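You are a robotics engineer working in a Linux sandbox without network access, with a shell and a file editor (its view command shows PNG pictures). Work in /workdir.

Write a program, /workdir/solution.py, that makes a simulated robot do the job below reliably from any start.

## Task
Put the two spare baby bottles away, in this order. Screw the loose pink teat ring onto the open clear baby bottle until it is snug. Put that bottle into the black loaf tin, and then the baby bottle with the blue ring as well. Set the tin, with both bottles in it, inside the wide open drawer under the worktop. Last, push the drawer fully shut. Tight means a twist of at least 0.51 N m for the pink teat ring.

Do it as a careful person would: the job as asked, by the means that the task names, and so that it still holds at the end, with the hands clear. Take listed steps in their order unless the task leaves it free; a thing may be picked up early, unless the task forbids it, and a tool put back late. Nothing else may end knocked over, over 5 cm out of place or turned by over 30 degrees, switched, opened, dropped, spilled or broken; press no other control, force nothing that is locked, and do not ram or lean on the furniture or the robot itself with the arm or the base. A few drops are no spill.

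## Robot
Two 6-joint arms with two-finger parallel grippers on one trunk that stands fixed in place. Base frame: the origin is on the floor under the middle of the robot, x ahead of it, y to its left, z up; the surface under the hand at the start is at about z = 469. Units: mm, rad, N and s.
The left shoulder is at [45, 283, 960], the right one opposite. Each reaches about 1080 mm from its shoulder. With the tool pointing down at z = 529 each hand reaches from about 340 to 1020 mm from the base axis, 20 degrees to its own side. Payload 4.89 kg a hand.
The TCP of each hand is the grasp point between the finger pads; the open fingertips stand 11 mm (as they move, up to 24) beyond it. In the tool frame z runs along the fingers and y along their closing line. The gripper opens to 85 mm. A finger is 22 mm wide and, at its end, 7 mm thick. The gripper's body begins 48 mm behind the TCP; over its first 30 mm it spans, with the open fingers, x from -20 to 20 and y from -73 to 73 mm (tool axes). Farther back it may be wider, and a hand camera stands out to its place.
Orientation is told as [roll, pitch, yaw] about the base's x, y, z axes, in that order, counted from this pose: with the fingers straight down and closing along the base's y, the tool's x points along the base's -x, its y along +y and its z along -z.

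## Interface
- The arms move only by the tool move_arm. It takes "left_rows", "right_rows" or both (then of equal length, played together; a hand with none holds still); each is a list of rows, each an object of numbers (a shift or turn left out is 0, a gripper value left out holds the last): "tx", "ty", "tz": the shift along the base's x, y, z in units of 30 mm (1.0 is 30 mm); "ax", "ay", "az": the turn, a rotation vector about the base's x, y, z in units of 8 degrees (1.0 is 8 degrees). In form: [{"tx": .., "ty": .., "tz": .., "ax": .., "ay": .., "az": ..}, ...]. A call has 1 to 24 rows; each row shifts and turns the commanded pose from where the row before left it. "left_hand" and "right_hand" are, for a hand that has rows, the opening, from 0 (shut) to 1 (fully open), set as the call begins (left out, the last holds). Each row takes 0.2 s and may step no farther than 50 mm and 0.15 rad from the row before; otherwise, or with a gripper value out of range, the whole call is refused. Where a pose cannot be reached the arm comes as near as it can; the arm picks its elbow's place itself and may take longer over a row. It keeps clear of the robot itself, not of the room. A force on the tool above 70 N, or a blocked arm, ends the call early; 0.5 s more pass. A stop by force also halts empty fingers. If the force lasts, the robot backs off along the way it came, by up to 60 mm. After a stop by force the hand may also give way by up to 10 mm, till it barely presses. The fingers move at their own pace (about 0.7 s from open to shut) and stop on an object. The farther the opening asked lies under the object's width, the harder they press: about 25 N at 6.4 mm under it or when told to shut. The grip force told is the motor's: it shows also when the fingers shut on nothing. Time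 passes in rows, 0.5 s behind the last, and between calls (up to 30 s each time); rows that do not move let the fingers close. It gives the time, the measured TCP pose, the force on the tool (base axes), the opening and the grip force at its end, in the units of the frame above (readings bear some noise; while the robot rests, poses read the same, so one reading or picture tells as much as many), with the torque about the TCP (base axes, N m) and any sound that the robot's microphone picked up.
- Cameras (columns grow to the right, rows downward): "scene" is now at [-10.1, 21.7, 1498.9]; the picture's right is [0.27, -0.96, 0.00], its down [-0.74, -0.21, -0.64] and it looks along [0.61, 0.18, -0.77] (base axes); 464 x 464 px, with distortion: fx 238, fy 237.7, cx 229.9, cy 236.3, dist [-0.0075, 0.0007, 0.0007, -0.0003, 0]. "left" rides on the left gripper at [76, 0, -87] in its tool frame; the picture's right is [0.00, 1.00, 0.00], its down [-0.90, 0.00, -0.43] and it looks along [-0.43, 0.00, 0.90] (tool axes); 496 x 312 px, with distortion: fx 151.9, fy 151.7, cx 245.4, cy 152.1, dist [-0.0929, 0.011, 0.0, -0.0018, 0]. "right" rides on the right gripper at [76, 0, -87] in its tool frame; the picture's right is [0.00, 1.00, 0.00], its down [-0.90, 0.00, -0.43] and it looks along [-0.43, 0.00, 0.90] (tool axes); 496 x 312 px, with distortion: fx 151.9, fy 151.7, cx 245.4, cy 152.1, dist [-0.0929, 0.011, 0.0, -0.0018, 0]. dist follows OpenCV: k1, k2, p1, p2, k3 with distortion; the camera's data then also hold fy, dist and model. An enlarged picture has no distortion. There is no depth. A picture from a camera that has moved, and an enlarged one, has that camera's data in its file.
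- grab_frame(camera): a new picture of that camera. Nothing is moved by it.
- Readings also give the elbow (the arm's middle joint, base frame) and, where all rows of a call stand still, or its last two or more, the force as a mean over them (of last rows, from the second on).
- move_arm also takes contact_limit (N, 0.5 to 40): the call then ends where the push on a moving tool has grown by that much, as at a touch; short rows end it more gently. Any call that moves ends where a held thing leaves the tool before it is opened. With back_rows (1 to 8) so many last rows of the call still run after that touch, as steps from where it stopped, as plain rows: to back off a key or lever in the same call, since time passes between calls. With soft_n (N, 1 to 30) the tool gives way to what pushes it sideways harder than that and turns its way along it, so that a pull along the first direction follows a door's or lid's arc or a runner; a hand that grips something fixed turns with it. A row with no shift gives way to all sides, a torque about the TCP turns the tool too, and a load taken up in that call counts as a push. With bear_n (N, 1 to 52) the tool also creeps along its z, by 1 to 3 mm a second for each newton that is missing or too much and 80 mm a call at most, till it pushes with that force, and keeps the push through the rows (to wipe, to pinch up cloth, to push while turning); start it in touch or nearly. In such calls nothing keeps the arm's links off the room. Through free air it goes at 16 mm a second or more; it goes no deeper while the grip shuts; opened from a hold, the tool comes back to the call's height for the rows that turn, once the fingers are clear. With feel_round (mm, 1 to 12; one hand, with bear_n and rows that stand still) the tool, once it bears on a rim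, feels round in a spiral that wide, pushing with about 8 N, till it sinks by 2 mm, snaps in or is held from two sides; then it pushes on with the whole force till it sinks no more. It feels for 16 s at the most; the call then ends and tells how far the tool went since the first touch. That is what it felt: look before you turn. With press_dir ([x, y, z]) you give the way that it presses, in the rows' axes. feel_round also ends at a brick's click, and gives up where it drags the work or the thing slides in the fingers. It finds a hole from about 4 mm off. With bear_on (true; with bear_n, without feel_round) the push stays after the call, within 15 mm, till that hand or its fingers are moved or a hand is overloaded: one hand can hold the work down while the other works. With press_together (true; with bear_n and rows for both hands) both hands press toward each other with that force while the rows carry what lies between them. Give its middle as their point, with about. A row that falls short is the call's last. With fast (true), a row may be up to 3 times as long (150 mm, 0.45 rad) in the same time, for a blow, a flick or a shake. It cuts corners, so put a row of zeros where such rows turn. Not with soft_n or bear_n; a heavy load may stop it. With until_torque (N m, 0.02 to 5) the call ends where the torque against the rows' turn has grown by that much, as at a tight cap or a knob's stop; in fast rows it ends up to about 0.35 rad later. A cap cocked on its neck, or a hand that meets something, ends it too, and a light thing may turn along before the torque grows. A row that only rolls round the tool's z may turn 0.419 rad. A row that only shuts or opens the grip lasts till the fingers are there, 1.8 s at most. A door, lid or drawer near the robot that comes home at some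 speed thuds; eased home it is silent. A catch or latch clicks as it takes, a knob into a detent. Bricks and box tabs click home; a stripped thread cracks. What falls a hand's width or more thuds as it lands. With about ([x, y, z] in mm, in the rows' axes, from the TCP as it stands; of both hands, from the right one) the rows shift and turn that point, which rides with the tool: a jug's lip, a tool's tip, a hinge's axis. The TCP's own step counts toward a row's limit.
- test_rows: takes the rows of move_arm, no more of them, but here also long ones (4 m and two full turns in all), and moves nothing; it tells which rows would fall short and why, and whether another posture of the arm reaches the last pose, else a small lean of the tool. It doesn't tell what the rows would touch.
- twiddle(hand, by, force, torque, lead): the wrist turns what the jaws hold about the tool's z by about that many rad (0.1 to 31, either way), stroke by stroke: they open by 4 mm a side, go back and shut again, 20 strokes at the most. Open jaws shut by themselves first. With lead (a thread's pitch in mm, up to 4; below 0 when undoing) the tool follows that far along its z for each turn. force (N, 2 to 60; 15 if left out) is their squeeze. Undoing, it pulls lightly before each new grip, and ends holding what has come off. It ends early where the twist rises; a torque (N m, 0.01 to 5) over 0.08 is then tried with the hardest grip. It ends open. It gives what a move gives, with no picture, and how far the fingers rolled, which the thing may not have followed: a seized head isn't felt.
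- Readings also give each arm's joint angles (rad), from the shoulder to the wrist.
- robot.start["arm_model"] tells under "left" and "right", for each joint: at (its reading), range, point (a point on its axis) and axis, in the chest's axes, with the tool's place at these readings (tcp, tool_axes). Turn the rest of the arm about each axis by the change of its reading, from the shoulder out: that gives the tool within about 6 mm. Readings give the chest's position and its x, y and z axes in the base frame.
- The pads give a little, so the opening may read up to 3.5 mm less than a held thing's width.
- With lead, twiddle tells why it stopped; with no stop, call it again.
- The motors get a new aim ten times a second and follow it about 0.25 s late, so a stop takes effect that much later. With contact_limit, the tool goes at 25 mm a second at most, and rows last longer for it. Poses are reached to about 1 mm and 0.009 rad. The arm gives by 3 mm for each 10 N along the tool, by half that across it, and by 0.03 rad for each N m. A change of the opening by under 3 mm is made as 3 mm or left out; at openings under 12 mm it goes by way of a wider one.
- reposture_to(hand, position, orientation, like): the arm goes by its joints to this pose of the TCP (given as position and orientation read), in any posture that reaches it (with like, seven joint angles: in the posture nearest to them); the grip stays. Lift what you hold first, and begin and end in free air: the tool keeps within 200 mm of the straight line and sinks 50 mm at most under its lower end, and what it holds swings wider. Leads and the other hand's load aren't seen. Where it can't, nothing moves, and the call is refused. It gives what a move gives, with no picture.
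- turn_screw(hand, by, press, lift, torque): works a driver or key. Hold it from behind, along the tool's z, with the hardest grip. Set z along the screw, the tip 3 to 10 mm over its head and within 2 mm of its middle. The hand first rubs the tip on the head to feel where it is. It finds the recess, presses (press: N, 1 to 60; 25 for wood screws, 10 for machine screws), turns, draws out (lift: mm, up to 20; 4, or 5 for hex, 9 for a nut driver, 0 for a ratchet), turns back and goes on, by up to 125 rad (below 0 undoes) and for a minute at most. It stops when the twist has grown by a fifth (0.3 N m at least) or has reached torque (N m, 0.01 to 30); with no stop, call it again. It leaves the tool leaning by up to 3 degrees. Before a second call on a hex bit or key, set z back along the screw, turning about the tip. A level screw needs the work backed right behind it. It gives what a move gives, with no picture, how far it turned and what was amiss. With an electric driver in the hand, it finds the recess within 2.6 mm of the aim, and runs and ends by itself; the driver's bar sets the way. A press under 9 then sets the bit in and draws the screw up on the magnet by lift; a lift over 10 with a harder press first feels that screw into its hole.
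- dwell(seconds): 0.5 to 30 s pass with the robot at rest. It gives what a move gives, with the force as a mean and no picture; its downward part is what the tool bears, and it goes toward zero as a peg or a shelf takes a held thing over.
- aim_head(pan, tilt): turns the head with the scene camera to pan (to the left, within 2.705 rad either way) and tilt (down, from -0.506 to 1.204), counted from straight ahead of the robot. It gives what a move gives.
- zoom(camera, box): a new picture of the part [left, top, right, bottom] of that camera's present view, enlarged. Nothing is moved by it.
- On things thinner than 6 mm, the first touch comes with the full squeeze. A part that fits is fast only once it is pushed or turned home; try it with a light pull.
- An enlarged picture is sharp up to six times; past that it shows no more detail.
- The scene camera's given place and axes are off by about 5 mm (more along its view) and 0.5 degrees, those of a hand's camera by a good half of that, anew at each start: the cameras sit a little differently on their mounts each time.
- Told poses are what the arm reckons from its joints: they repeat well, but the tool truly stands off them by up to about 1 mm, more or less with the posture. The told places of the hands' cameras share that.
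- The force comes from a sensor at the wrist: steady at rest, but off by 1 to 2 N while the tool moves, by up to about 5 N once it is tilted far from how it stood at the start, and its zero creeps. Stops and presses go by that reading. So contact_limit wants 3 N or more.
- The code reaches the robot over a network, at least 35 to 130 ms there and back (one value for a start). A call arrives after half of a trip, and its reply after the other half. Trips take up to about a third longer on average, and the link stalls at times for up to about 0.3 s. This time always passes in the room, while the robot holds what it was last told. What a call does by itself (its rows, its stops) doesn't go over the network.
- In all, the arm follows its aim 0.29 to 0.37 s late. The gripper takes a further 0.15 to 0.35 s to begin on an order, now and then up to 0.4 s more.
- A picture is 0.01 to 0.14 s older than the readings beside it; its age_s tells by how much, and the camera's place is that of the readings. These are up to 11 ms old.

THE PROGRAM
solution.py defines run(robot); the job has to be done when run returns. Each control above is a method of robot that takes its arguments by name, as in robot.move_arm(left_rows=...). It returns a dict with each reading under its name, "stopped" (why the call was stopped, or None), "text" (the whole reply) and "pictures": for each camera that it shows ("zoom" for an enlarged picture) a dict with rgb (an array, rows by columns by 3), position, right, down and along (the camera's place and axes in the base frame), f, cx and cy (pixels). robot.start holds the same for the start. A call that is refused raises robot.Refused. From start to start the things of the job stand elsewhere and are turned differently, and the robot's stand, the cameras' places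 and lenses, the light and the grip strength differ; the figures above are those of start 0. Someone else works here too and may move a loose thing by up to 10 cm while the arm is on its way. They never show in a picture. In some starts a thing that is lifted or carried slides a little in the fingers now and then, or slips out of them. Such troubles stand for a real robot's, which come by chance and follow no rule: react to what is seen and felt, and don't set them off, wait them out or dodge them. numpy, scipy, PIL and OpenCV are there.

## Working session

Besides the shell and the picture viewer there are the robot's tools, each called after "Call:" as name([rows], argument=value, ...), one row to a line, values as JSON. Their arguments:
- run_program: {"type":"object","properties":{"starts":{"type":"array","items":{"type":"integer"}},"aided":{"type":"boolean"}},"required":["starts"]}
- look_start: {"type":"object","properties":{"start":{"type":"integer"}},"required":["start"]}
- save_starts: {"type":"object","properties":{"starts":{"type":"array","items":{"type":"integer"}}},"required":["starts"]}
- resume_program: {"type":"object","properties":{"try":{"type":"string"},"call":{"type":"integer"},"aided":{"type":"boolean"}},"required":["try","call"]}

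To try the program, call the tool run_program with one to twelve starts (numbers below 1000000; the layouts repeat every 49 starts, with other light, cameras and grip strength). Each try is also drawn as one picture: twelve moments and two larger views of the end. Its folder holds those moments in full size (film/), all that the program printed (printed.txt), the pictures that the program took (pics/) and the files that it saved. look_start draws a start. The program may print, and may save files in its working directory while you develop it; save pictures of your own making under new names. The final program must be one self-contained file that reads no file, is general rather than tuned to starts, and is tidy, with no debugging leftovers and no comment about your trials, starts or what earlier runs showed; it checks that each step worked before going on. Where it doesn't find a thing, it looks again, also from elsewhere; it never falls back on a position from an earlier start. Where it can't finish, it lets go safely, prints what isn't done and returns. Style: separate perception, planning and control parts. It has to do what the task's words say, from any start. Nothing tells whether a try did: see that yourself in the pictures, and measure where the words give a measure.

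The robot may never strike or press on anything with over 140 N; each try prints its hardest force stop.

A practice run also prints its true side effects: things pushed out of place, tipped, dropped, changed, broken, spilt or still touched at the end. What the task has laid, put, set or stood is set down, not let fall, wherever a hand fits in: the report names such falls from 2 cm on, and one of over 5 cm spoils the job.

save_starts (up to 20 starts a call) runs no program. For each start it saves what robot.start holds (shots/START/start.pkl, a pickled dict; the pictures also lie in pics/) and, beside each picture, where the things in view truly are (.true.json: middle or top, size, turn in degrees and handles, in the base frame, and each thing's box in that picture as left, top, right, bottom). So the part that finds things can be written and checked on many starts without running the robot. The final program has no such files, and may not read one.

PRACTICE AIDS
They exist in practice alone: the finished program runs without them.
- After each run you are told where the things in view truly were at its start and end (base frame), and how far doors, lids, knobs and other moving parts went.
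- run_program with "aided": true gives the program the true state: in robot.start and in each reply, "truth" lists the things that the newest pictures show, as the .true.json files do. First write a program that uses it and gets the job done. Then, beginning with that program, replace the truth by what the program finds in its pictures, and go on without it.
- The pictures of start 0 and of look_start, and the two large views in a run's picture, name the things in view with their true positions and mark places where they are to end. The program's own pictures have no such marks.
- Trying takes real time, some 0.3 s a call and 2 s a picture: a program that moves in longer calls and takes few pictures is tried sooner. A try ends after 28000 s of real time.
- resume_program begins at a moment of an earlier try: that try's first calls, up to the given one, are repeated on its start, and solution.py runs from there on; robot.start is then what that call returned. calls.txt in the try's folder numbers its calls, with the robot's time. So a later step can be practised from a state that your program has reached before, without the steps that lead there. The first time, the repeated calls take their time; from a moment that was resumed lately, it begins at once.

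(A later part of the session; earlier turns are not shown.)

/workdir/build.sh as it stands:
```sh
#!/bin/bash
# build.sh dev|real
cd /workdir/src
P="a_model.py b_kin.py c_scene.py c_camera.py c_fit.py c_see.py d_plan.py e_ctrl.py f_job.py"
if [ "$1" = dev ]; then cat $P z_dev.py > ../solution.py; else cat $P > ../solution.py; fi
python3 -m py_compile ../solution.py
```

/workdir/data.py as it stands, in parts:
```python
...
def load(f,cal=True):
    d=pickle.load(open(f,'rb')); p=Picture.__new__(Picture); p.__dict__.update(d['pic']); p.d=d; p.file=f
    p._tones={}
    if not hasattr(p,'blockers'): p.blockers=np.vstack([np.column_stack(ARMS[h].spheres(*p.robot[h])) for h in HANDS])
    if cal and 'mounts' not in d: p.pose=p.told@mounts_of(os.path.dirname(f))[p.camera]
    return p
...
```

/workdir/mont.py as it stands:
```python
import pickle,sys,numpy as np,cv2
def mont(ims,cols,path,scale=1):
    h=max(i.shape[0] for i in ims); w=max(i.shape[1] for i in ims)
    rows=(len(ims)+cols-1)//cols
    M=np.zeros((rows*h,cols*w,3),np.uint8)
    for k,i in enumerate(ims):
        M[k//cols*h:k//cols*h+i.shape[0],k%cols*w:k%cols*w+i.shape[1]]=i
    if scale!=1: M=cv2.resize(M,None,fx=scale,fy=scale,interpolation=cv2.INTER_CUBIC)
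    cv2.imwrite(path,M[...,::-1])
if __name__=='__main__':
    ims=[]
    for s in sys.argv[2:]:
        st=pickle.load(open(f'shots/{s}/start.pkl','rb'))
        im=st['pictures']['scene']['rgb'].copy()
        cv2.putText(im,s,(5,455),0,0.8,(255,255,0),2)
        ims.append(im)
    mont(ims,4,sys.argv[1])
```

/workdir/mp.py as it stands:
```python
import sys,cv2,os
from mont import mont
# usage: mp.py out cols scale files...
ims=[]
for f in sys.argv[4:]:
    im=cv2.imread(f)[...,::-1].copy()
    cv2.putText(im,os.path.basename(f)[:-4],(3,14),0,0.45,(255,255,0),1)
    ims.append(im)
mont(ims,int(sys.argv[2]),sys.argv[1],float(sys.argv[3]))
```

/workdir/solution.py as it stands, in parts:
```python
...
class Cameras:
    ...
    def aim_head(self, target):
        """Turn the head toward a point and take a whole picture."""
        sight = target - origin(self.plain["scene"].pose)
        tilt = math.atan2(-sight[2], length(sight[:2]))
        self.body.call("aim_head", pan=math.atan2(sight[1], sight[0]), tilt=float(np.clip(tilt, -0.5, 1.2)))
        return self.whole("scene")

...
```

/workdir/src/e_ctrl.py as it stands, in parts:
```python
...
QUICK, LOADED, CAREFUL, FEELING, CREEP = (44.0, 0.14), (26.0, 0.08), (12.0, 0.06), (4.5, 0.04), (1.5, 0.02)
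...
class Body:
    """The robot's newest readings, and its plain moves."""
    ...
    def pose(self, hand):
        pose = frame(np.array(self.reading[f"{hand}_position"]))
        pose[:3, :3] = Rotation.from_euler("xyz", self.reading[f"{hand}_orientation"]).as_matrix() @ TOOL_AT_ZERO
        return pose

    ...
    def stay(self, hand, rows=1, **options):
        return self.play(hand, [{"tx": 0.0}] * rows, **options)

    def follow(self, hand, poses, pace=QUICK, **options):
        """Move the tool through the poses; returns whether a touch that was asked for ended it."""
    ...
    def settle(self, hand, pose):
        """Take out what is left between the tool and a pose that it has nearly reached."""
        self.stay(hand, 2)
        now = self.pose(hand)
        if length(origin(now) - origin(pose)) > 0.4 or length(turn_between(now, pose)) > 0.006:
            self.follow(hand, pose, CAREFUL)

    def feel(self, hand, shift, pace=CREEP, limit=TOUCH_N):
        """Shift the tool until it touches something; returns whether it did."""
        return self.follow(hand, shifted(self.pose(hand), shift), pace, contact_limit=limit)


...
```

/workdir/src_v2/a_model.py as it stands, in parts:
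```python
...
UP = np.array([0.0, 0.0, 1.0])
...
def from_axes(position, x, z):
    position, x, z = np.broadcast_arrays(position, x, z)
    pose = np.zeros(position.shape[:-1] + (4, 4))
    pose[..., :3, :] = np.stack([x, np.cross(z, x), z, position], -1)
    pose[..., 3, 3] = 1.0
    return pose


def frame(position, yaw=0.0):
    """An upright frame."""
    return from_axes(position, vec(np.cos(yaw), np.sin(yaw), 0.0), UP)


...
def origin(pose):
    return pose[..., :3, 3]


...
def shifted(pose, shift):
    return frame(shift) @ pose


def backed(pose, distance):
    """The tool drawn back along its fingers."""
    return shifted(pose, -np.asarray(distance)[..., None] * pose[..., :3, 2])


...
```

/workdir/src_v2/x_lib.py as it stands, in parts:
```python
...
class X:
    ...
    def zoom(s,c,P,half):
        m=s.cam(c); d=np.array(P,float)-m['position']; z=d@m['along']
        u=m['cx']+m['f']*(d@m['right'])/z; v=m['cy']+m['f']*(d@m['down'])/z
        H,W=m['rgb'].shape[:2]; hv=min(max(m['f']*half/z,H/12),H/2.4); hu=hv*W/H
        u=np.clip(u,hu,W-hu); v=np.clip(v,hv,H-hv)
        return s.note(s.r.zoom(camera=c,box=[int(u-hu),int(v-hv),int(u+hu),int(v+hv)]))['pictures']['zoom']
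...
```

```bash
cd /workdir; cp solution.py /tmp/sol_dev_019.py; sed -n '223,240p' runs/019_start119/calls.txt; echo; sed -n '192,208p' runs/019_start138/calls.txt; cat src/x_lib.py | head -70
cat > src/e7.py <<'EOF'

def run(robot):
    b = Body(robot)
    print({k: robot.start[k] for k in robot.start if k.startswith('right_') and 'joint' not in k})
    for cam in ('right', 'scene'):
        r = robot.grab_frame(camera=cam)
        for t in r['truth']:
            if t['name'] in ('loaf tin', 'pink baby bottle', 'chilled milk bottle'): print(cam, {k: t[k] for k in t if k in ('name', 'centre', 'tilt', 'yaw', 'foot_top_z')})
    robot.aim_head(pan=0.1, tilt=1.15); robot.zoom(camera='scene', box=[130, 130, 330, 330])
EOF
cat src/a_model.py src/b_kin.py src/c_scene.py src/d_plan.py src/e_ctrl.py src/e7.py > solution.py
```

```text
223 420.6 s move_arm
224 421.7 s move_arm
225 423.2 s move_arm
226 424.3 s move_arm
227 426.1 s move_arm
228 431.2 s move_arm
229 435.8 s move_arm
230 437.8 s move_arm
231 439.7 s move_arm
232 444.8 s move_arm
233 449.3 s move_arm
234 451.8 s move_arm
235 454.6 s move_arm
236 456.3 s move_arm
237 460.4 s move_arm
238 461.7 s aim_head
239 461.7 s grab_frame
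240 461.8 s zoom

192 365.0 s zoom
193 368.2 s move_arm
194 368.3 s zoom
195 368.8 s zoom
196 371.2 s move_arm
197 371.2 s zoom
198 371.9 s zoom
199 374.7 s move_arm
200 375.7 s move_arm
201 377.2 s move_arm
202 378.8 s move_arm
203 379.9 s move_arm
204 381.6 s move_arm
205 387.1 s move_arm
206 388.5 s move_arm
207 389.6 s move_arm
208 392.2 s move_arm
import math, time, pickle
import numpy as np, cv2
from scipy.spatial.transform import Rotation as Rot
VERB=False
EX,EY,EZ=np.eye(3)
R0=np.diag([-1.,1.,-1.])
def rv(v): return Rot.from_rotvec(v).as_matrix()
def lg(R): return Rot.from_matrix(R).as_rotvec()
def rz(a): return rv([0,0,a])
def tool(az,pitch,flip=False):
    """az: heading of fingers, pitch below horizontal (rad)."""
    R=rz(az)@rv([0,-(math.pi/2-pitch),0])@R0
    return R@rz(math.pi) if flip else R
class X:
    def __init__(s,robot):
        s.r=robot; s.last=robot.start; s.cmd={}; s.T={}
        s.note(robot.start)
        for h in ('left','right'): s.sync(h)
    def note(s,r):
        for t in r.get('truth',[]): s.T[t['name']]=t
        if 'left_position' in r: s.last=r
        return r
    def pose(s,h):
        return np.array(s.last[h+'_position'],float), Rot.from_euler('xyz',s.last[h+'_orientation']).as_matrix()@R0
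    def sync(s,h): s.cmd[h]=s.pose(h)
    def rows(s,h,p,R,step,rstep,n=None):
        p0,Ra=s.cmd[h]; d=np.array(p,float)-p0; w=lg(R@Ra.T)
        n=n or max(1,math.ceil(np.linalg.norm(d)/step),math.ceil(np.linalg.norm(w)/rstep))
        return n,d/n,w/n
    def go(s,h,p=None,R=None,step=40,rstep=0.12,grip=None,still=0,**kw):
        p=s.cmd[h][0] if p is None else np.array(p,float); R=s.cmd[h][1] if R is None else R
        n,d,w=s.rows(h,p,R,step,rstep)
        row=dict(tx=d[0]/30,ty=d[1]/30,tz=d[2]/30,ax=w[0]/math.radians(8),ay=w[1]/math.radians(8),az=w[2]/math.radians(8))
        rows=[{k:float(v) for k,v in row.items()}]*n+[{'tx':0.0}]*still
        while rows:
            a={h+'_rows':rows[:24]}; rows=rows[24:]
            if grip is not None: a[h+'_hand']=grip
            r=s.note(s.r.move_arm(**a,**kw))
            if r['stopped']:
                VERB and print('STOP',h,r['stopped'][:90]); s.sync(h); return r
        s.cmd[h]=(p,R)
        if 'bear_n' in kw or 'soft_n' in kw: s.sync(h)
        return r
    def grip(s,h,g,**kw):
        return s.note(s.r.move_arm(**{h+'_rows':[{'tx':0.0}],h+'_hand':g},**kw))
    def rest(s,t=0.5): return s.note(s.r.dwell(seconds=t))
    def show(s,tag,h):
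        r=s.last
        known=('clock','left_','right_','chest','head pan','left joints','right joints')
        extra=[l for l in r['text'].split('\n') if not l.startswith(known)]
        print(tag,'t',r['clock'],h,r[h+'_position'],r[h+'_orientation'],'F',r[h+'_wrist_force'],'M',r[h+'_moment'],'op',r[h+'_opening'],r[h+'_finger_force'],'q',r[h+'_joint angles'],extra)
    def pic(s,c):
        return s.note(s.r.grab_frame(camera=c))['pictures'][c]
    def cam(s,c):
        if c=='scene': return s.scene
        p,R=s.pose(c); m=s.r.start['pictures'][c]
        return dict(position=p+R@[76.5,0,-87],right=R@[0,1,0],down=R@[-.902,0,-.4316],along=R@[-.4316,0,.902],f=m['f'],cx=m['cx'],cy=m['cy'],rgb=m['rgb'])
    def head(s,pan,tilt):
        s.note(s.r.aim_head(pan=pan,tilt=tilt)); s.scene=s.pic('scene')
    def zoom(s,c,P,half):
        m=s.cam(c); d=np.array(P,float)-m['position']; z=d@m['along']
        u=m['cx']+m['f']*(d@m['right'])/z; v=m['cy']+m['f']*(d@m['down'])/z
        H,W=m['rgb'].shape[:2]; hv=min(max(m['f']*half/z,H/12),H/2.4); hu=hv*W/H
        u=np.clip(u,hu,W-hu); v=np.clip(v,hv,H-hv)
        return s.note(s.r.zoom(camera=c,box=[int(u-hu),int(v-hv),int(u+hu),int(v+hv)]))['pictures']['zoom']
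    def tr(s,n):
        t=s.T[n]; return np.array(t.get('centre',t.get('top')),float)
B,C,TIN,RING,DR='pink baby bottle','chilled milk bottle','loaf tin','pink teat ring','wide middle drawer inside'
```

Call:
resume_program(try="019_start119", call=230, aided=true)

```text
start 119: the program ran to its end; ended at 439 s after 4 calls; force stops 0; side effects: loaf tin is still touched; picture: runs/020_start119/film.png
truly, at the start (base frame, mm): pink baby bottle middle [1038.0, 75.0, 966.0], turned 78.0 degrees; loaf tin top [1032.0, -116.0, 914.0], turned -158.0 degrees; chilled milk bottle middle [827.0, -313.0, 966.0], turned 113.0 degrees; loaf tin middle [1032.0, -116.0, 945.0], turned -158.0 degrees; wide middle drawer inside top [590.0, 130.0, 469.0], turned -90.0 degrees; wide middle drawer middle [523.0, 130.0, 519.0], slid to 420.0 (shut 0.0, open 420.0)
truly, at the end (base frame, mm): pink baby bottle middle [592.0, 154.0, 536.0], turned 104.0 degrees; loaf tin top [537.0, 113.0, 487.0], turned -180.0 degrees; chilled milk bottle middle [465.0, 144.0, 536.0], turned 140.0 degrees; loaf tin middle [537.0, 122.0, 517.0], turned -180.0 degrees; wide middle drawer inside top [590.0, 130.0, 469.0], turned -90.0 degrees; wide middle drawer middle [523.0, 130.0, 519.0], slid to 420.0 (shut 0.0, open 420.0); blue teat ring middle [465.0, 165.0, 603.0], turned 140.0 degrees; pink teat ring middle [591.0, 184.0, 600.0], turned 22.0 degrees
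truly, parts that move: wide middle drawer slides from 0 (shut) to 420 (open) mm: 420 at the start, 420 to 420 on the way, 420 at the end; steriliser lid turns from 0 (shut) to 88 (open) degrees: -0 at the start, -0 to -0 on the way, -0 at the end; wide top drawer slides from 0 (shut) to 420 (open) mm: 0 at the start, 0 to 0 on the way, 0 at the end
{'right_position': [531.2, 70.0, 575.6], 'right_orientation': [0.398, 0.007, 0.011], 'right_wrist_force': [-0.2, 0.5, -2.1], 'right_moment': [-0.04, -0.08, -0.01], 'right_opening': 10.0, 'right_finger_force': 39.8, 'right_elbow': [393.1, -239.0, 1152.1]}
right {'name': 'pink baby bottle', 'centre': [592.0, 154.0, 536.0], 'yaw': 104.0, 'tilt': 25, 'foot_top_z': [470.0, 602.0]}
right {'name': 'loaf tin', 'yaw': -180.0}
right {'name': 'chilled milk bottle', 'centre': [465.0, 144.0, 536.0], 'yaw': 140.0, 'tilt': 17, 'foot_top_z': [470.0, 602.0]}
right {'name': 'loaf tin', 'centre': [537.0, 122.0, 516.0], 'yaw': -180.0, 'tilt': 17, 'foot_top_z': [464.0, 569.0]}
scene {'name': 'pink baby bottle', 'centre': [592.0, 154.0, 536.0], 'yaw': 104.0, 'tilt': 25, 'foot_top_z': [470.0, 602.0]}
scene {'name': 'loaf tin', 'yaw': -180.0}
scene {'name': 'chilled milk bottle', 'centre': [465.0, 144.0, 536.0], 'yaw': 140.0, 'tilt': 17, 'foot_top_z': [470.0, 602.0]}
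scene {'name': 'loaf tin', 'centre': [537.0, 122.0, 516.0], 'yaw': -180.0, 'tilt': 17, 'foot_top_z': [464.0, 569.0]}
```

```bash
cd /workdir; ls runs/020_start119/pics; python3 mp.py view/a.png 3 1 runs/020_start119/pics/*.png
```

```text
266_right.json
266_right.png
267_scene.json
267_scene.png
269_zoom.json
269_zoom.png
```

View /workdir/view/a.png

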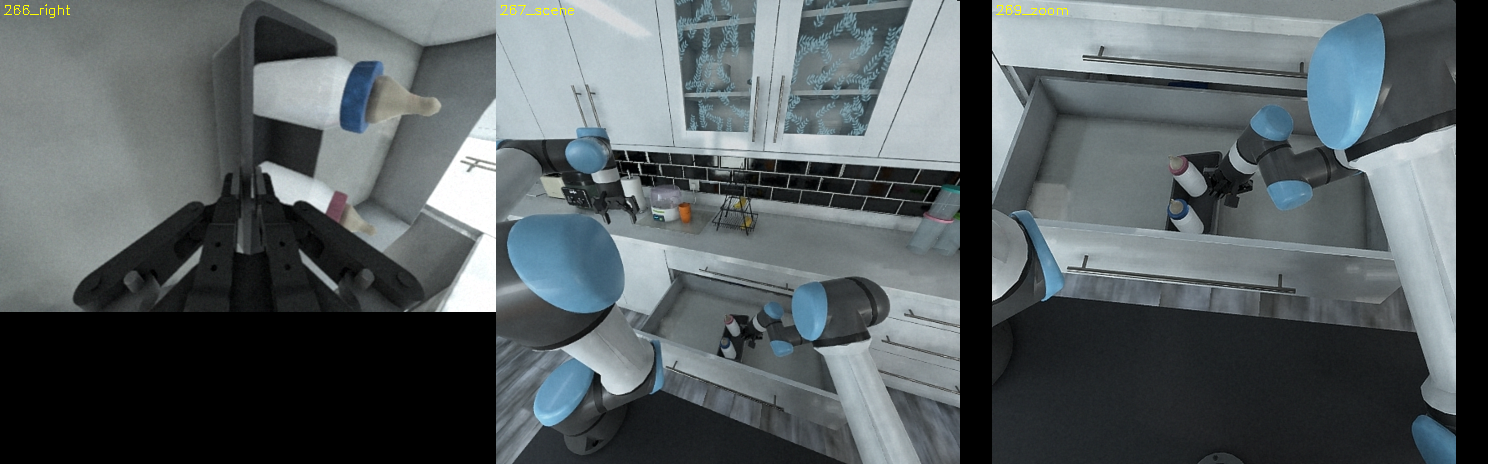

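```bash
cd /workdir; cat > src/e8.py <<'EOF'

def run(robot):
    b = Body(robot); h = 'right'
    def tin():
        T = {}
        for t in robot.grab_frame(camera=h)['truth']:
            if 'centre' in t: T[t['name']] = t
        t = T['loaf tin']; return t, [T[n]['tilt'] for n in ('pink baby bottle', 'chilled milk bottle') if n in T]
    def show(tag):
        r = b.reading; t, bt = tin()
        print(tag, r['clock'], 'op', r[h + '_opening'], r[h + '_finger_force'], 'F', r[h + '_wrist_force'], 'M', r[h + '_moment'], 'tin-tcp', (np.array(t['centre']) - origin(b.pose(h))).round(1), 'tilt', t['tilt'], bt, 'yaw', t['yaw'], r['text'].split('\n')[-1][:80] if 'heard' in r['text'] else '')
    first = b.pose(h)
    for depth, lean in ((8, 22), (16, 14), (22, 12), (28, 11), (34, 11)):
        t, _ = tin(); pose = frame(np.r_[t['centre'][:2], 910.], math.radians(t['yaw']))
        out = pose[:3, 1] * (1 if pose[:3, 1] @ (origin(first) - origin(pose)) > 0 else -1)
        l = math.radians(lean); z = -out * math.sin(l) - UP * math.cos(l); x = np.cross(UP, out); x *= np.sign(x @ first[:3, 0])
        inset = 3.25 if depth < 10 else 6.0
        grip = backed(from_axes(origin(pose) + out * (65 - inset) + 69 * UP, x, z), -float(depth))
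        print('== depth', depth, 'lean', lean)
        b.follow(h, backed(grip, 70.), CAREFUL, opening=40.)
        hit = b.follow(h, grip, CAREFUL, contact_limit=8.)
        b.settle(h, b.pose(h) if hit else grip); print('hit', hit, (origin(b.pose(h)) - origin(grip)).round(1))
        b.stay(h, opening=0.); b.stay(h, 3); show('closed')
        up = shifted(b.pose(h), 25 * UP)
        b.follow(h, up, CAREFUL); b.stay(h, 3); show('lifted')
        robot.zoom(camera=h, box=[165, 150, 325, 260])
        for k in range(2):
            b.follow(h, shifted(up, 60 * UP), QUICK); b.follow(h, up, QUICK)
        b.stay(h, 3); show('shaken')
        print('touch', b.feel(h, -35 * UP, CREEP, 8.), b.pose(h)[2, 3] - grip[2, 3])
        b.stay(h, opening=40.); b.stay(h, 2)
        b.follow(h, backed(b.pose(h), 70.), CAREFUL); show('left')
EOF
cat src/a_model.py src/b_kin.py src/c_scene.py src/d_plan.py src/e_ctrl.py src/e8.py > solution.py
```

```text
(no output)
```

Call:
resume_program(try="019_start119", call=222, aided=true)

```text
start 119: the program crashed; ended at 462 s after 35 calls; force stops 0; side effects: loaf tin is still touched; picture: runs/021_start119/film.png
truly, at the start (base frame, mm): pink baby bottle middle [1038.0, 75.0, 966.0], turned 78.0 degrees; loaf tin top [1032.0, -116.0, 914.0], turned -158.0 degrees; chilled milk bottle middle [827.0, -313.0, 966.0], turned 113.0 degrees; loaf tin middle [1032.0, -116.0, 945.0], turned -158.0 degrees; wide middle drawer inside top [590.0, 130.0, 469.0], turned -90.0 degrees; wide middle drawer middle [523.0, 130.0, 519.0], slid to 420.0 (shut 0.0, open 420.0)
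truly, at the end (base frame, mm): pink baby bottle middle [1021.0, -128.0, 998.0], turned 85.0 degrees; loaf tin top [964.0, -99.0, 942.0], turned 158.0 degrees; chilled milk bottle middle [909.0, -79.0, 997.0], turned 123.0 degrees; loaf tin middle [964.0, -99.0, 973.0], turned 158.0 degrees; wide middle drawer inside top [590.0, 130.0, 469.0], turned -90.0 degrees; wide middle drawer middle [523.0, 130.0, 519.0], slid to 420.0 (shut 0.0, open 420.0); blue teat ring middle [908.0, -79.0, 1068.0], turned 123.0 degrees; pink teat ring middle [1021.0, -128.0, 1069.0], turned 6.0 degrees; banana middle [1050.0, 188.0, 956.0]; wide top drawer middle [960.0, 130.0, 764.0], slid to 0.0 (shut 0.0, open 420.0); banana middle [1055.0, 233.0, 1087.0]; wire fruit stand middle [1060.0, 265.0, 1106.0], turned -90.0 degrees
truly, parts that move: wide middle drawer slides from 0 (shut) to 420 (open) mm: 420 at the start, 420 to 420 on the way, 420 at the end; steriliser lid turns from 0 (shut) to 88 (open) degrees: -0 at the start, -0 to -0 on the way, -0 at the end; wide top drawer slides from 0 (shut) to 420 (open) mm: 0 at the start, 0 to 0 on the way, 0 at the end
== depth 8 lean 22
hit False [0.2 0.1 0.1]
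closed 428.7 op 10.0 39.7 F [0.2, -0.4, -1.3] M [-0.07, -0.02, -0.05] tin-tcp [ 22.3  52.7 -26.5] tilt 0 [0, 0] yaw 157.0 
lifted 431.9 op 0.0 32.2 F [-0.1, 0.3, -0.7] M [0.03, 0.01, -0.04] tin-tcp [ 25.6  68.  -57.5] tilt 0 [0, 0] yaw 158.0 
shaken 440.2 op 0.0 32.3 F [-0.8, 0.2, 8.6] M [0.03, 0.09, 0.0] tin-tcp [ 26.6  68.6 -57.3] tilt 0 [0, 0] yaw 158.0 
touch True 30.61747083653438
left 447.3 op 40.0 0.1 F [0.0, 0.5, -1.0] M [0.01, 0.03, -0.06] tin-tcp [  36.    91.5 -120.7] tilt 0 [0, 0] yaw 158.0 
== depth 16 lean 14
hit False [-0.1  0.1 -0.1]
closed 458.2 op 9.2 36.9 F [-0.6, 0.2, -0.2] M [-0.22, 0.08, -0.01] tin-tcp [ 20.8  52.  -17.5] tilt 0 [0, 0] yaw 158.0 
lifted 461.2 op 9.2 37.6 F [0.1, 0.5, -5.7] M [-0.27, 0.15, -0.02] tin-tcp [ 21.2  51.3 -17.8] tilt 0 [0, 0] yaw 158.0 
Traceback (most recent call last):
  File "solution.py", line 1283, in run
    b.follow(h, shifted(up, 60 * UP), QUICK); b.follow(h, up, QUICK)
    ~~~~~~~~^^^^^^^^^^^^^^^^^^^^^^^^^^^^^^^^
  File "solution.py", line 1060, in follow
    raise Setback(f"the {hand} hand did not get where it was sent")
<run_path>.Setback: the right hand did not get where it was sent
```

```bash
cd /workdir; python3 - <<'EOF'
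s=open('src/e8.py').read()
s=s.replace("((8, 22), (16, 14), (22, 12), (28, 11), (34, 11))","((22, 12), (28, 11), (34, 11), (40, 11), (16, 14), (8, 22))")
s=s.replace("b.follow(h, shifted(up, 60 * UP), QUICK)","b.follow(h, shifted(up, 40 * UP), QUICK)")
s=s.replace("print(tag, r['clock'],","print(tag, r['clock'], 'z', r[h + '_position'][2],")
open('src/e8.py','w').write(s)
EOF
cat src/a_model.py src/b_kin.py src/c_scene.py src/d_plan.py src/e_ctrl.py src/e8.py > solution.py
```

```text
(no output)
```

Call:
resume_program(try="019_start138", call=198, aided=true)

```text
start 138: the program ran to its end; ended at 566 s after 144 calls; force stops 0; side effects: none; picture: runs/022_start138/film.png
truly, at the start (base frame, mm): pink baby bottle middle [712.0, -365.0, 966.0], turned 63.0 degrees; loaf tin top [817.0, -561.0, 914.0], turned 179.0 degrees; chilled milk bottle middle [637.0, -737.0, 966.0], turned 48.0 degrees; loaf tin middle [817.0, -561.0, 945.0], turned 179.0 degrees; wide middle drawer inside top [544.0, -7.0, 469.0], turned -135.0 degrees; wide middle drawer middle [497.0, 40.0, 519.0], slid to 420.0 (shut 0.0, open 420.0); blue teat ring middle [637.0, -737.0, 1037.0], turned 48.0 degrees; pink teat ring middle [750.0, -127.0, 935.0], turned -135.0 degrees
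truly, at the end (base frame, mm): pink baby bottle middle [748.0, -507.0, 970.0], turned 36.0 degrees; loaf tin top [690.0, -491.0, 914.0], turned -180.0 degrees; chilled milk bottle middle [630.0, -507.0, 970.0], turned 50.0 degrees; loaf tin middle [690.0, -491.0, 945.0], turned -180.0 degrees; wide middle drawer inside top [544.0, -7.0, 469.0], turned -135.0 degrees; wide middle drawer middle [497.0, 40.0, 519.0], slid to 420.0 (shut 0.0, open 420.0); blue teat ring middle [630.0, -507.0, 1041.0], turned 50.0 degrees; pink teat ring middle [748.0, -507.0, 1041.0], turned -51.0 degrees; banana middle [911.0, -290.0, 956.0]; banana middle [946.0, -263.0, 1087.0]; wide top drawer middle [806.0, -268.0, 764.0], slid to 0.0 (shut 0.0, open 420.0); wire fruit stand middle [972.0, -244.0, 1106.0], turned -135.0 degrees
truly, parts that move: wide middle drawer slides from 0 (shut) to 420 (open) mm: 420 at the start, 420 to 420 on the way, 420 at the end; wide top drawer slides from 0 (shut) to 420 (open) mm: 0 at the start, 0 to 0 on the way, 0 at the end
863465443319
left 435.7 z 1020.0 op 39.9 0.0 F [-0.6, 0.6, 0.0] M [-0.08, -0.09, 0.0] tin-tcp [ -0.1 -66.5 -75. ] tilt 0 [0, 0] yaw -180.0 
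== depth 34 lean 11
hit False [ 0.   0.2 -0.4]
closed 446.2 z 945.3 op 6.3 23.5 F [0.4, 0.5, 0.3] M [-0.28, -0.34, 0.12] tin-tcp [ -0.1 -52.4  -0.3] tilt 0 [0, 0] yaw 180.0 
lifted 449.4 z 970.3 op 6.0 24.7 F [-0.5, 0.7, -5.1] M [0.19, -0.09, -0.01] tin-tcp [  0.  -52.2  -2.3] tilt 2 [2, 2] yaw 180.0 
shaken 456.5 z 970.8 op 6.0 24.0 F [-0.5, 0.7, -4.4] M [0.21, -0.08, 0.0] tin-tcp [  0.3 -52.6  -2.8] tilt 2 [2, 2] yaw 180.0 
touch True 1.9753242372205477
left 467.5 z 1015.4 op 39.9 0.1 F [-0.1, 0.3, 0.2] M [-0.03, -0.04, 0.0] tin-tcp [  0.3 -64.9 -70.4] tilt 0 [0, 0] yaw 180.0 
== depth 40 lean 11
hit False [-0.1  0.2  0.5]
closed 478.4 z 940.3 op 6.0 24.3 F [-0.3, -1.4, 2.3] M [-0.49, 0.07, -0.02] tin-tcp [  0.2 -52.3   4.7] tilt 1 [1, 1] yaw 180.0 
lifted 481.5 z 964.4 op 5.7 24.8 F [-0.3, 0.6, -4.7] M [0.22, -0.05, -0.02] tin-tcp [  0.7 -51.7   4.6] tilt 2 [2, 2] yaw 180.0 
shaken 488.7 z 965.6 op 5.7 23.9 F [-0.4, 0.6, -4.2] M [0.22, -0.08, 0.0] tin-tcp [  0.7 -52.2   4.4] tilt 1 [1, 1] yaw 180.0 
touch True -0.33491266209341575
left 499.9 z 1007.5 op 39.9 0.1 F [-0.3, 0.3, 0.0] M [-0.01, -0.04, -0.01] tin-tcp [ -0.3 -66.  -62.5] tilt 0 [0, 0] yaw 180.0 
== depth 16 lean 14
hit False [-0.4 -0.2 -0.1]
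closed 510.9 z 962.5 op 8.7 24.3 F [-0.8, 1.1, 0.4] M [0.02, -0.08, -0.09] tin-tcp [  0.4 -55.5 -17.5] tilt 0 [0, 0] yaw 180.0 
lifted 514.0 z 988.7 op 8.4 24.7 F [0.0, 0.9, -4.7] M [0.2, -0.02, -0.01] tin-tcp [  0.4 -54.5 -21.7] tilt 3 [3, 3] yaw 180.0 
shaken 521.2 z 987.1 op 9.3 24.0 F [-0.1, 0.7, -4.3] M [0.22, -0.02, -0.03] tin-tcp [  0.1 -55.  -21.1] tilt 3 [3, 3] yaw 180.0 
touch True -0.675268379584054
left 532.0 z 1030.8 op 39.6 0.0 F [-0.1, 0.8, -0.1] M [-0.1, -0.03, -0.01] tin-tcp [ -0.1 -72.1 -85.8] tilt 0 [0, 0] yaw 180.0 
== depth 8 lean 22
hit False [ 0.6  0.1 -0.8]
closed 543.1 z 971.5 op 9.9 26.2 F [-0.4, 1.1, 0.5] M [0.2, -0.05, -0.12] tin-tcp [  0.  -57.  -26.5] tilt 0 [0, 0] yaw 180.0 
lifted 546.2 z 996.0 op 9.9 25.1 F [-0.2, 0.8, -4.8] M [0.23, -0.03, -0.02] tin-tcp [  0.  -57.9 -26. ] tilt 1 [1, 1] yaw -180.0 
shaken 553.4 z 996.6 op 9.9 25.4 F [-0.3, 0.9, -4.5] M [0.24, -0.04, -0.03] tin-tcp [ -0.4 -57.4 -26.6] tilt 0 [0, 0] yaw -180.0 
touch True -0.18252916346568782
left 565.5 z 1036.3 op 40.5 0.1 F [-0.1, 1.0, 0.1] M [-0.1, -0.02, -0.03] tin-tcp [  0.6 -82.3 -91.3] tilt 0 [0, 0] yaw -180.0
```

```bash
cd /workdir; head -14 runs/022_start138/printed.txt; ls runs/022_start138/pics/*zoom.png; python3 mp.py view/a.png 3 1 $(ls runs/022_start138/pics/*zoom.png | tail -6)
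```

```text
== depth 22 lean 12
hit False [-0.5 -0.6 -0.7]
closed 382.7 z 956.4 op 7.5 24.1 F [0.5, 1.7, 0.8] M [-0.12, 0.36, -0.14] tin-tcp [  0.4 -54.8 -11.4] tilt 0 [0, 0] yaw 180.0 
lifted 385.9 z 981.8 op 7.5 24.5 F [-0.1, 0.3, -4.5] M [0.26, -0.03, -0.02] tin-tcp [  0.9 -53.4 -14.8] tilt 3 [3, 3] yaw 180.0 
shaken 393.1 z 981.0 op 8.4 24.5 F [-0.4, 0.3, -4.0] M [0.28, -0.06, 0.01] tin-tcp [  1.  -53.5 -23. ] tilt 5 [5, 5] yaw -180.0 
touch True 4.919247216143731
left 403.6 z 1030.4 op 39.6 0.1 F [0.2, 0.8, -0.1] M [-0.09, 0.01, -0.03] tin-tcp [  1.4 -70.  -85.4] tilt 0 [0, 0] yaw -180.0 
== depth 28 lean 11
hit False [-0.3 -0.1 -0.2]
closed 414.1 z 951.1 op 7.2 23.9 F [0.3, 1.1, 0.6] M [-0.1, -0.32, 0.15] tin-tcp [  0.1 -53.6  -6.1] tilt 0 [0, 0] yaw 180.0 
lifted 417.3 z 976.6 op 6.9 24.5 F [-0.4, 0.5, -4.6] M [0.23, -0.08, -0.01] tin-tcp [  0.4 -53.3  -9.6] tilt 3 [3, 3] yaw 180.0 
shaken 424.6 z 976.0 op 6.9 24.3 F [-0.1, 0.7, -4.3] M [0.2, -0.01, 0.0] tin-tcp [ -0.3 -53.4  -9. ] tilt 3 [3, 3] yaw 180.0 
touch True -0.014438863465443319
left 435.7 z 1020.0 op 39.9 0.0 F [-0.6, 0.6, 0.0] M [-0.08, -0.09, 0.0] tin-tcp [ -0.1 -66.5 -75. ] tilt 0 [0, 0] yaw -180.0 
runs/022_start138/pics/231_zoom.png
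runs/022_start138/pics/244_zoom.png
runs/022_start138/pics/269_zoom.png
runs/022_start138/pics/294_zoom.png
runs/022_start138/pics/320_zoom.png
runs/022_start138/pics/345_zoom.png
runs/022_start138/pics/370_zoom.png
```

View /workdir/view/a.png

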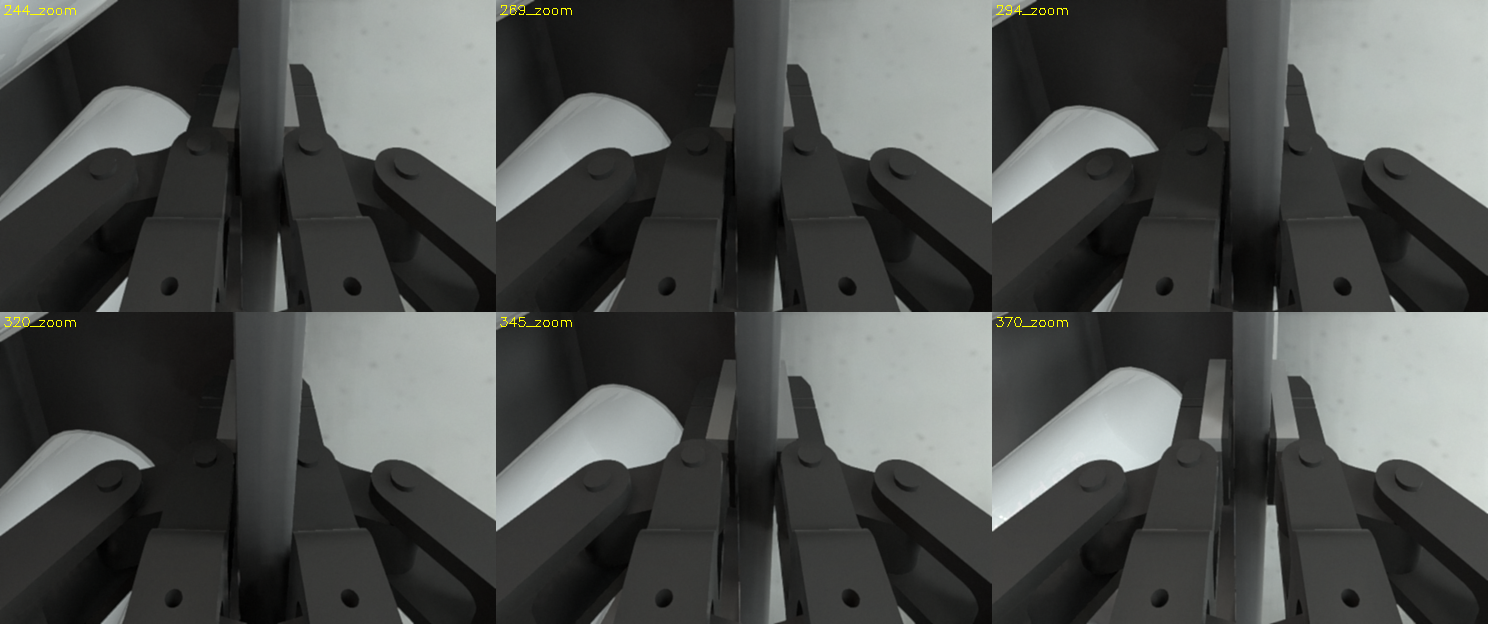

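```bash
cd /workdir
for d in runs/019_* runs/02[012]_*; do echo $d $(stat -c '%w' $d | cut -c12-19) $(stat -c '%y' $d/film.png | cut -c12-19) $(ls -t $d/p*.pkl 2>/dev/null | tail -1 | xargs -r stat -c '%y' | cut -c12-19); done
for s in 103 115 116 121 130 138 119 99 101 102; do echo -n "$s: "; awk '/ take /{n=$4" "$6} /move_arm.*as much as/{ if (n!="") {z=$6; gsub(/\]/,"",z); printf "%s z%s; ", n, z; n=""} }' runs/019_start$s/log.txt; echo; done; sed -n '/loaf tin p/,+4p' runs/019_start102/log.txt | head -12 | cut -c1-170
```

```text
runs/019_start101 01:53:08 00:00:00 01:53:09
runs/019_start102 01:53:09 00:00:00 01:53:09
runs/019_start103 01:53:09 00:00:00 01:53:10
runs/019_start115 01:54:11 00:00:00 01:54:12
runs/019_start116 01:53:40 00:00:00 01:53:41
runs/019_start119 01:54:11 00:00:00 01:54:12
runs/019_start121 01:53:38 00:00:00 01:53:38
runs/019_start130 01:53:09 00:00:00 01:53:10
runs/019_start138 01:53:41 00:00:00 01:53:41
runs/019_start99 01:53:38 00:00:00 01:53:39
runs/020_start119 06:17:11 00:00:00
runs/021_start119 06:39:59 00:00:00
runs/022_start138 07:04:00 00:00:00
103: open p45 z986.1; pink p90 z1037.4; pink p45 z1030.1; blue p75 z1032.6; loaf p68 z531.9; 
115: open p45 z986.2; pink p90 z1044.5; loaf p61 z971.1; pink p45 z1030.5; blue p75 z1032.7; loaf p68 z531.4; 
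116: open p45 z985.8; pink p90 z1045.5; pink p90 z1032.6; blue p45 z1030.2; loaf p68 z531.1; 
121: open p35 z977.0; pink p90 z1037.6; pink p45 z1030.6; blue p60 z1032.2; loaf p68 z530.3; 
130: open p35 z977.6; pink p90 z1037.6; pink p60 z1032.2; blue p75 z1032.1; loaf p68 z531.2; 
138: open p35 z990.3; pink p90 z1045.0; loaf p61 z978.2; pink p45 z1030.4; blue p45 z1030.1; 
119: open p35 z976.8; open p35 z977.3; pink p90 z1037.6; loaf p68 z981.8; pink p45 z1030.0; blue p60 z1032.4; loaf p68 z575.7; 
99: open p35 z978.9; pink p90 z1038.8; pink p60 z1032.7; blue p45 z1029.6; loaf p68 z537.0; 
101: pink p90 z1036.9; loaf p68 z972.5; pink p45 z1029.8; blue p60 z1031.9; loaf p68 z540.0; 
102: pink p90 z1037.5; loaf p61 z972.7; pink p45 z1029.7; blue p60 z1032.1; loaf p68 z531.2; 
 155.0 take right loaf tin p61 slack 0.0
 161.2 inspect p29 right loaf tin q0.44 s1.00 shift 4.3 err 6.0 dz 0 yaw -0.3
 164.1 inspect p31 right loaf tin q0.42 s0.88 shift 1.5 err 5.3 dz 0 yaw -0.3
 172.3 SETBACK the fingers closed to 0 mm, not on the loaf tin
 197.7 search 3 pics 2s: loaf tin q0.60 s3.0 err 2.7 dz 0 yaw -0.1
 197.7 take right loaf tin p61 slack 0.0
 205.5 inspect p38 right loaf tin q0.45 s1.00 shift 5.3 err 6.3 dz 0 yaw -0.6
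 208.4 inspect p40 right loaf tin q0.43 s0.89 shift 0.8 err 5.8 dz 0 yaw -0.8
 216.5 took 10.0 mm 25 N
 223.5 move_arm right [924.7, -248.0, 972.7] [0.2, -0.3, -3.6] 10.0 24.8 ["stopped in row 11 (right hand): the force on the tool changed by as much as was asked; the comm
 325.9 take right loaf tin p68 slack 0.0
 331.1 inspect p66 right loaf tin q0.56 s0.67 shift 7.0 err 1.7 dz -0 yaw 0.1
```

```bash
cd /workdir; ./build.sh dev; cat data.py | head -50; head -12 runs/019_start101/log.txt | cut -c1-260; ls runs/019_start101/p0[01]*; python3 - <<'EOF'
import pickle,glob
for f in sorted(glob.glob('runs/019_start102/p03[0-5]*.pkl')):
    d=pickle.load(open(f,'rb')); t=d['truth']['loaf tin']; print(f[-30:], t.get('centre'), t.get('yaw'), t.get('tilt'), 'loaf tin' in d['fresh'])
EOF
```

```text
import sys,time,json,pickle,glob,os
PARTS=[f for f in ('a_model','b_kin','c_scene','c_camera','c_fit','c_see','d_plan') if os.path.exists(f'/workdir/src/{f}.py')]
for _f in PARTS: exec(compile(open(f'/workdir/src/{_f}.py').read(),_f,'exec'))
from mont import mont
TRUE = {OPEN: 'pink baby bottle', PINK: 'pink baby bottle', BLUE: 'chilled milk bottle', TIN: 'loaf tin', RING: 'pink teat ring'}
def load(f,cal=True):
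    d=pickle.load(open(f,'rb')); p=Picture.__new__(Picture); p.__dict__.update(d['pic']); p.d=d; p.file=f
    p._tones={}
    if not hasattr(p,'blockers'): p.blockers=np.vstack([np.column_stack(ARMS[h].spheres(*p.robot[h])) for h in HANDS])
    if cal and 'mounts' not in d: p.pose=p.told@mounts_of(os.path.dirname(f))[p.camera]
    return p
@functools.cache
def mounts_of(run):
    c=run+'/mounts.pkl'
    if os.path.exists(c): return pickle.load(open(c,'rb'))
    P={p.camera:p for p in (load(f,False) for f in sorted(glob.glob(run+'/p*_first.pkl')))}; M={}
    for h in HANDS:
        tool=ARMS[h].pose(P[h].robot[h][0]); M[h]=find_hand_mount(P[h],tool); P[h].pose=P[h].told@M[h]
    room=find_room(list(P.values()))[0]; M['scene']=find_mount(P['scene'],room); M['room']=room
    pickle.dump(M,open(c,'wb')); return M
def true(p,name):
    t=p.d['truth'][TRUE[name]]
    return frame(np.r_[t['centre'][:2],t['foot_top_z'][0]],math.radians(t['yaw']) if name==TIN else 0.)
def files(pat,runs='01[56]_*'): return sorted(glob.glob(f'/workdir/runs/{runs}/p*_{pat}.pkl'))
def show(ims,cols,path,size=None):
    ims=[i if i.ndim==3 else np.dstack([i]*3) for i in ims]
    if size: ims=[cv2.resize(i,(size,int(size*i.shape[0]/i.shape[1])),interpolation=cv2.INTER_AREA) for i in ims]
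    W=max(i.shape[1] for i in ims); rows=[]
    for k in range(0,len(ims),cols):
        r=ims[k:k+cols]; H=max(i.shape[0] for i in r); o=np.zeros((H,W*cols,3),np.uint8)
        for j,i in enumerate(r): o[:i.shape[0],j*W:j*W+i.shape[1]]=i
        rows.append(o)
    cv2.imwrite('/workdir/view/'+path,np.vstack(rows)[...,::-1])
class StartBody:
    def __init__(s,st):
        s.reading=st; s.robot=s; s.start=st
        s.arms={h:Arm(st['arm_model'][h],np.array(st['chest position'])) for h in HANDS}
    def pose(s,hand):
        pose=frame(np.array(s.reading[f"{hand}_position"])); pose[:3,:3]=Rotation.from_euler("xyz",s.reading[f"{hand}_orientation"]).as_matrix()@np.diag([-1.,1,-1]); return pose
    def joints(s,hand): return np.array(s.reading[f"{hand}_joint angles"])[REAL_JOINTS]
    def opening(s,hand): return s.reading[f"{hand}_opening"]
    def spheres(s,hand): return np.column_stack(s.arms[hand].spheres(s.joints(hand),s.opening(hand)))
def shot(n):
    st=pickle.load(open(f'/workdir/shots/{n}/start.pkl','rb')); b=StartBody(st); T={}
    for c in ('scene','left','right'):
        j=json.load(open(f'/workdir/shots/{n}/pics/000_{c}.true.json'))
        for t in (j if isinstance(j,list) else j['things']): T[t['name']]=t
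    d=T['wide middle drawer inside']; room=frame(np.array(d['top'])*[1,1,0],math.radians(d['yaw']+90))
    return b,T,room
ARMS=shot(0)[0].arms
   3.5 search 3 pics 8s: loaf tin q0.34 s0.9 err 1063.2 dz 0 yaw -70.2 BIG; blue bottle q0.50 s1.0 err 7.6 dz 0; pink ring q0.48 s2.0 err 4.0 dz 0; open bottle q0.47 s1.9 err 6.2 dz 0
   3.5 room [536.4 227.1   0. ] 0.16 [540.0, 230.0, 469.0] {'scene': [5.6, -1.3, -6.4], 'left': [-0.9, 0.2, 0.4], 'right': [2.9, 0.2, -2.3]}
  33.9 search 3 pics 4s: loaf tin q0.52 s2.8 err 4.0 dz 0 yaw -1.1; blue bottle q0.51 s3.0 err 5.4 dz 0; pink ring q0.23 s1.0 err 225.5 dz 0 BIG (stale); open bottle q0.30 s3.0 err 873.9 dz 0 BIG
  59.6 search 5 pics 7s: loaf tin q0.51 s3.9 err 3.0 dz 0 yaw -1.4; blue bottle q0.52 s4.1 err 4.4 dz 0; pink ring q0.23 s1.0 err 225.5 dz 0 BIG (stale); open bottle q0.32 s5.0 err 874.2 dz 0 BIG
  80.5 search 7 pics 9s: loaf tin q0.52 s5.9 err 3.2 dz 0 yaw -0.3; blue bottle q0.53 s6.1 err 4.3 dz 0; pink ring q0.56 s1.0 err 3.1 dz 0 (stale); open bottle q0.31 s7.0 err 873.3 dz 0 BIG
  80.5 take right open bottle p35 slack 0.0
 100.0 inspect p17 right open bottle q0.23 s1.00 shift 5.4 err 875.9 dz 0 BIG
 103.4 inspect p19 right open bottle q0.25 s1.00 shift 4.7 err 873.5 dz 0 BIG
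 112.7 SETBACK the fingers closed to 75 mm, not on the open bottle
 141.0 search 3 pics 1s: open bottle q0.32 s3.0 err 3.9 dz 0
 141.0 take right open bottle p25 slack 0.0
 149.7 inspect p26 right open bottle q0.57 s1.00 shift 4.8 err 1.4 dz 0
runs/019_start101/p001_first.pkl
runs/019_start101/p002_first.pkl
runs/019_start101/p003_first.pkl
runs/019_start101/p004_first.pkl
runs/019_start101/p005_first.pkl
runs/019_start101/p006_survey.pkl
runs/019_start101/p007_survey.pkl
runs/019_start101/p008_survey.pkl
runs/019_start101/p009_survey.pkl
runs/019_start101/p010_survey.pkl
runs/019_start101/p011_survey.pkl
runs/019_start101/p012_survey.pkl
runs/019_start101/p013_survey.pkl
runs/019_start101/p014_survey.pkl
runs/019_start101/p015_survey.pkl
runs/019_start101/p016_inspect_openbottle.pkl
runs/019_start101/p017_inspect_openbottle.pkl
runs/019_start101/p018_inspect_openbottle.pkl
runs/019_start101/p019_inspect_openbottle.pkl
rt102/p030_inspect_loaftin.pkl [1055.0, -127.0, 945.0] 138.0 0 True
rt102/p031_inspect_loaftin.pkl [1055.0, -127.0, 945.0] 138.0 0 True
ns/019_start102/p032_watch.pkl [1059.0, -216.0, 945.0] 138.0 0 True
s/019_start102/p033_survey.pkl [1059.0, -216.0, 945.0] 138.0 0 True
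s/019_start102/p034_survey.pkl [1059.0, -216.0, 945.0] 138.0 0 True
s/019_start102/p035_survey.pkl [1059.0, -216.0, 945.0] 138.0 0 True
```

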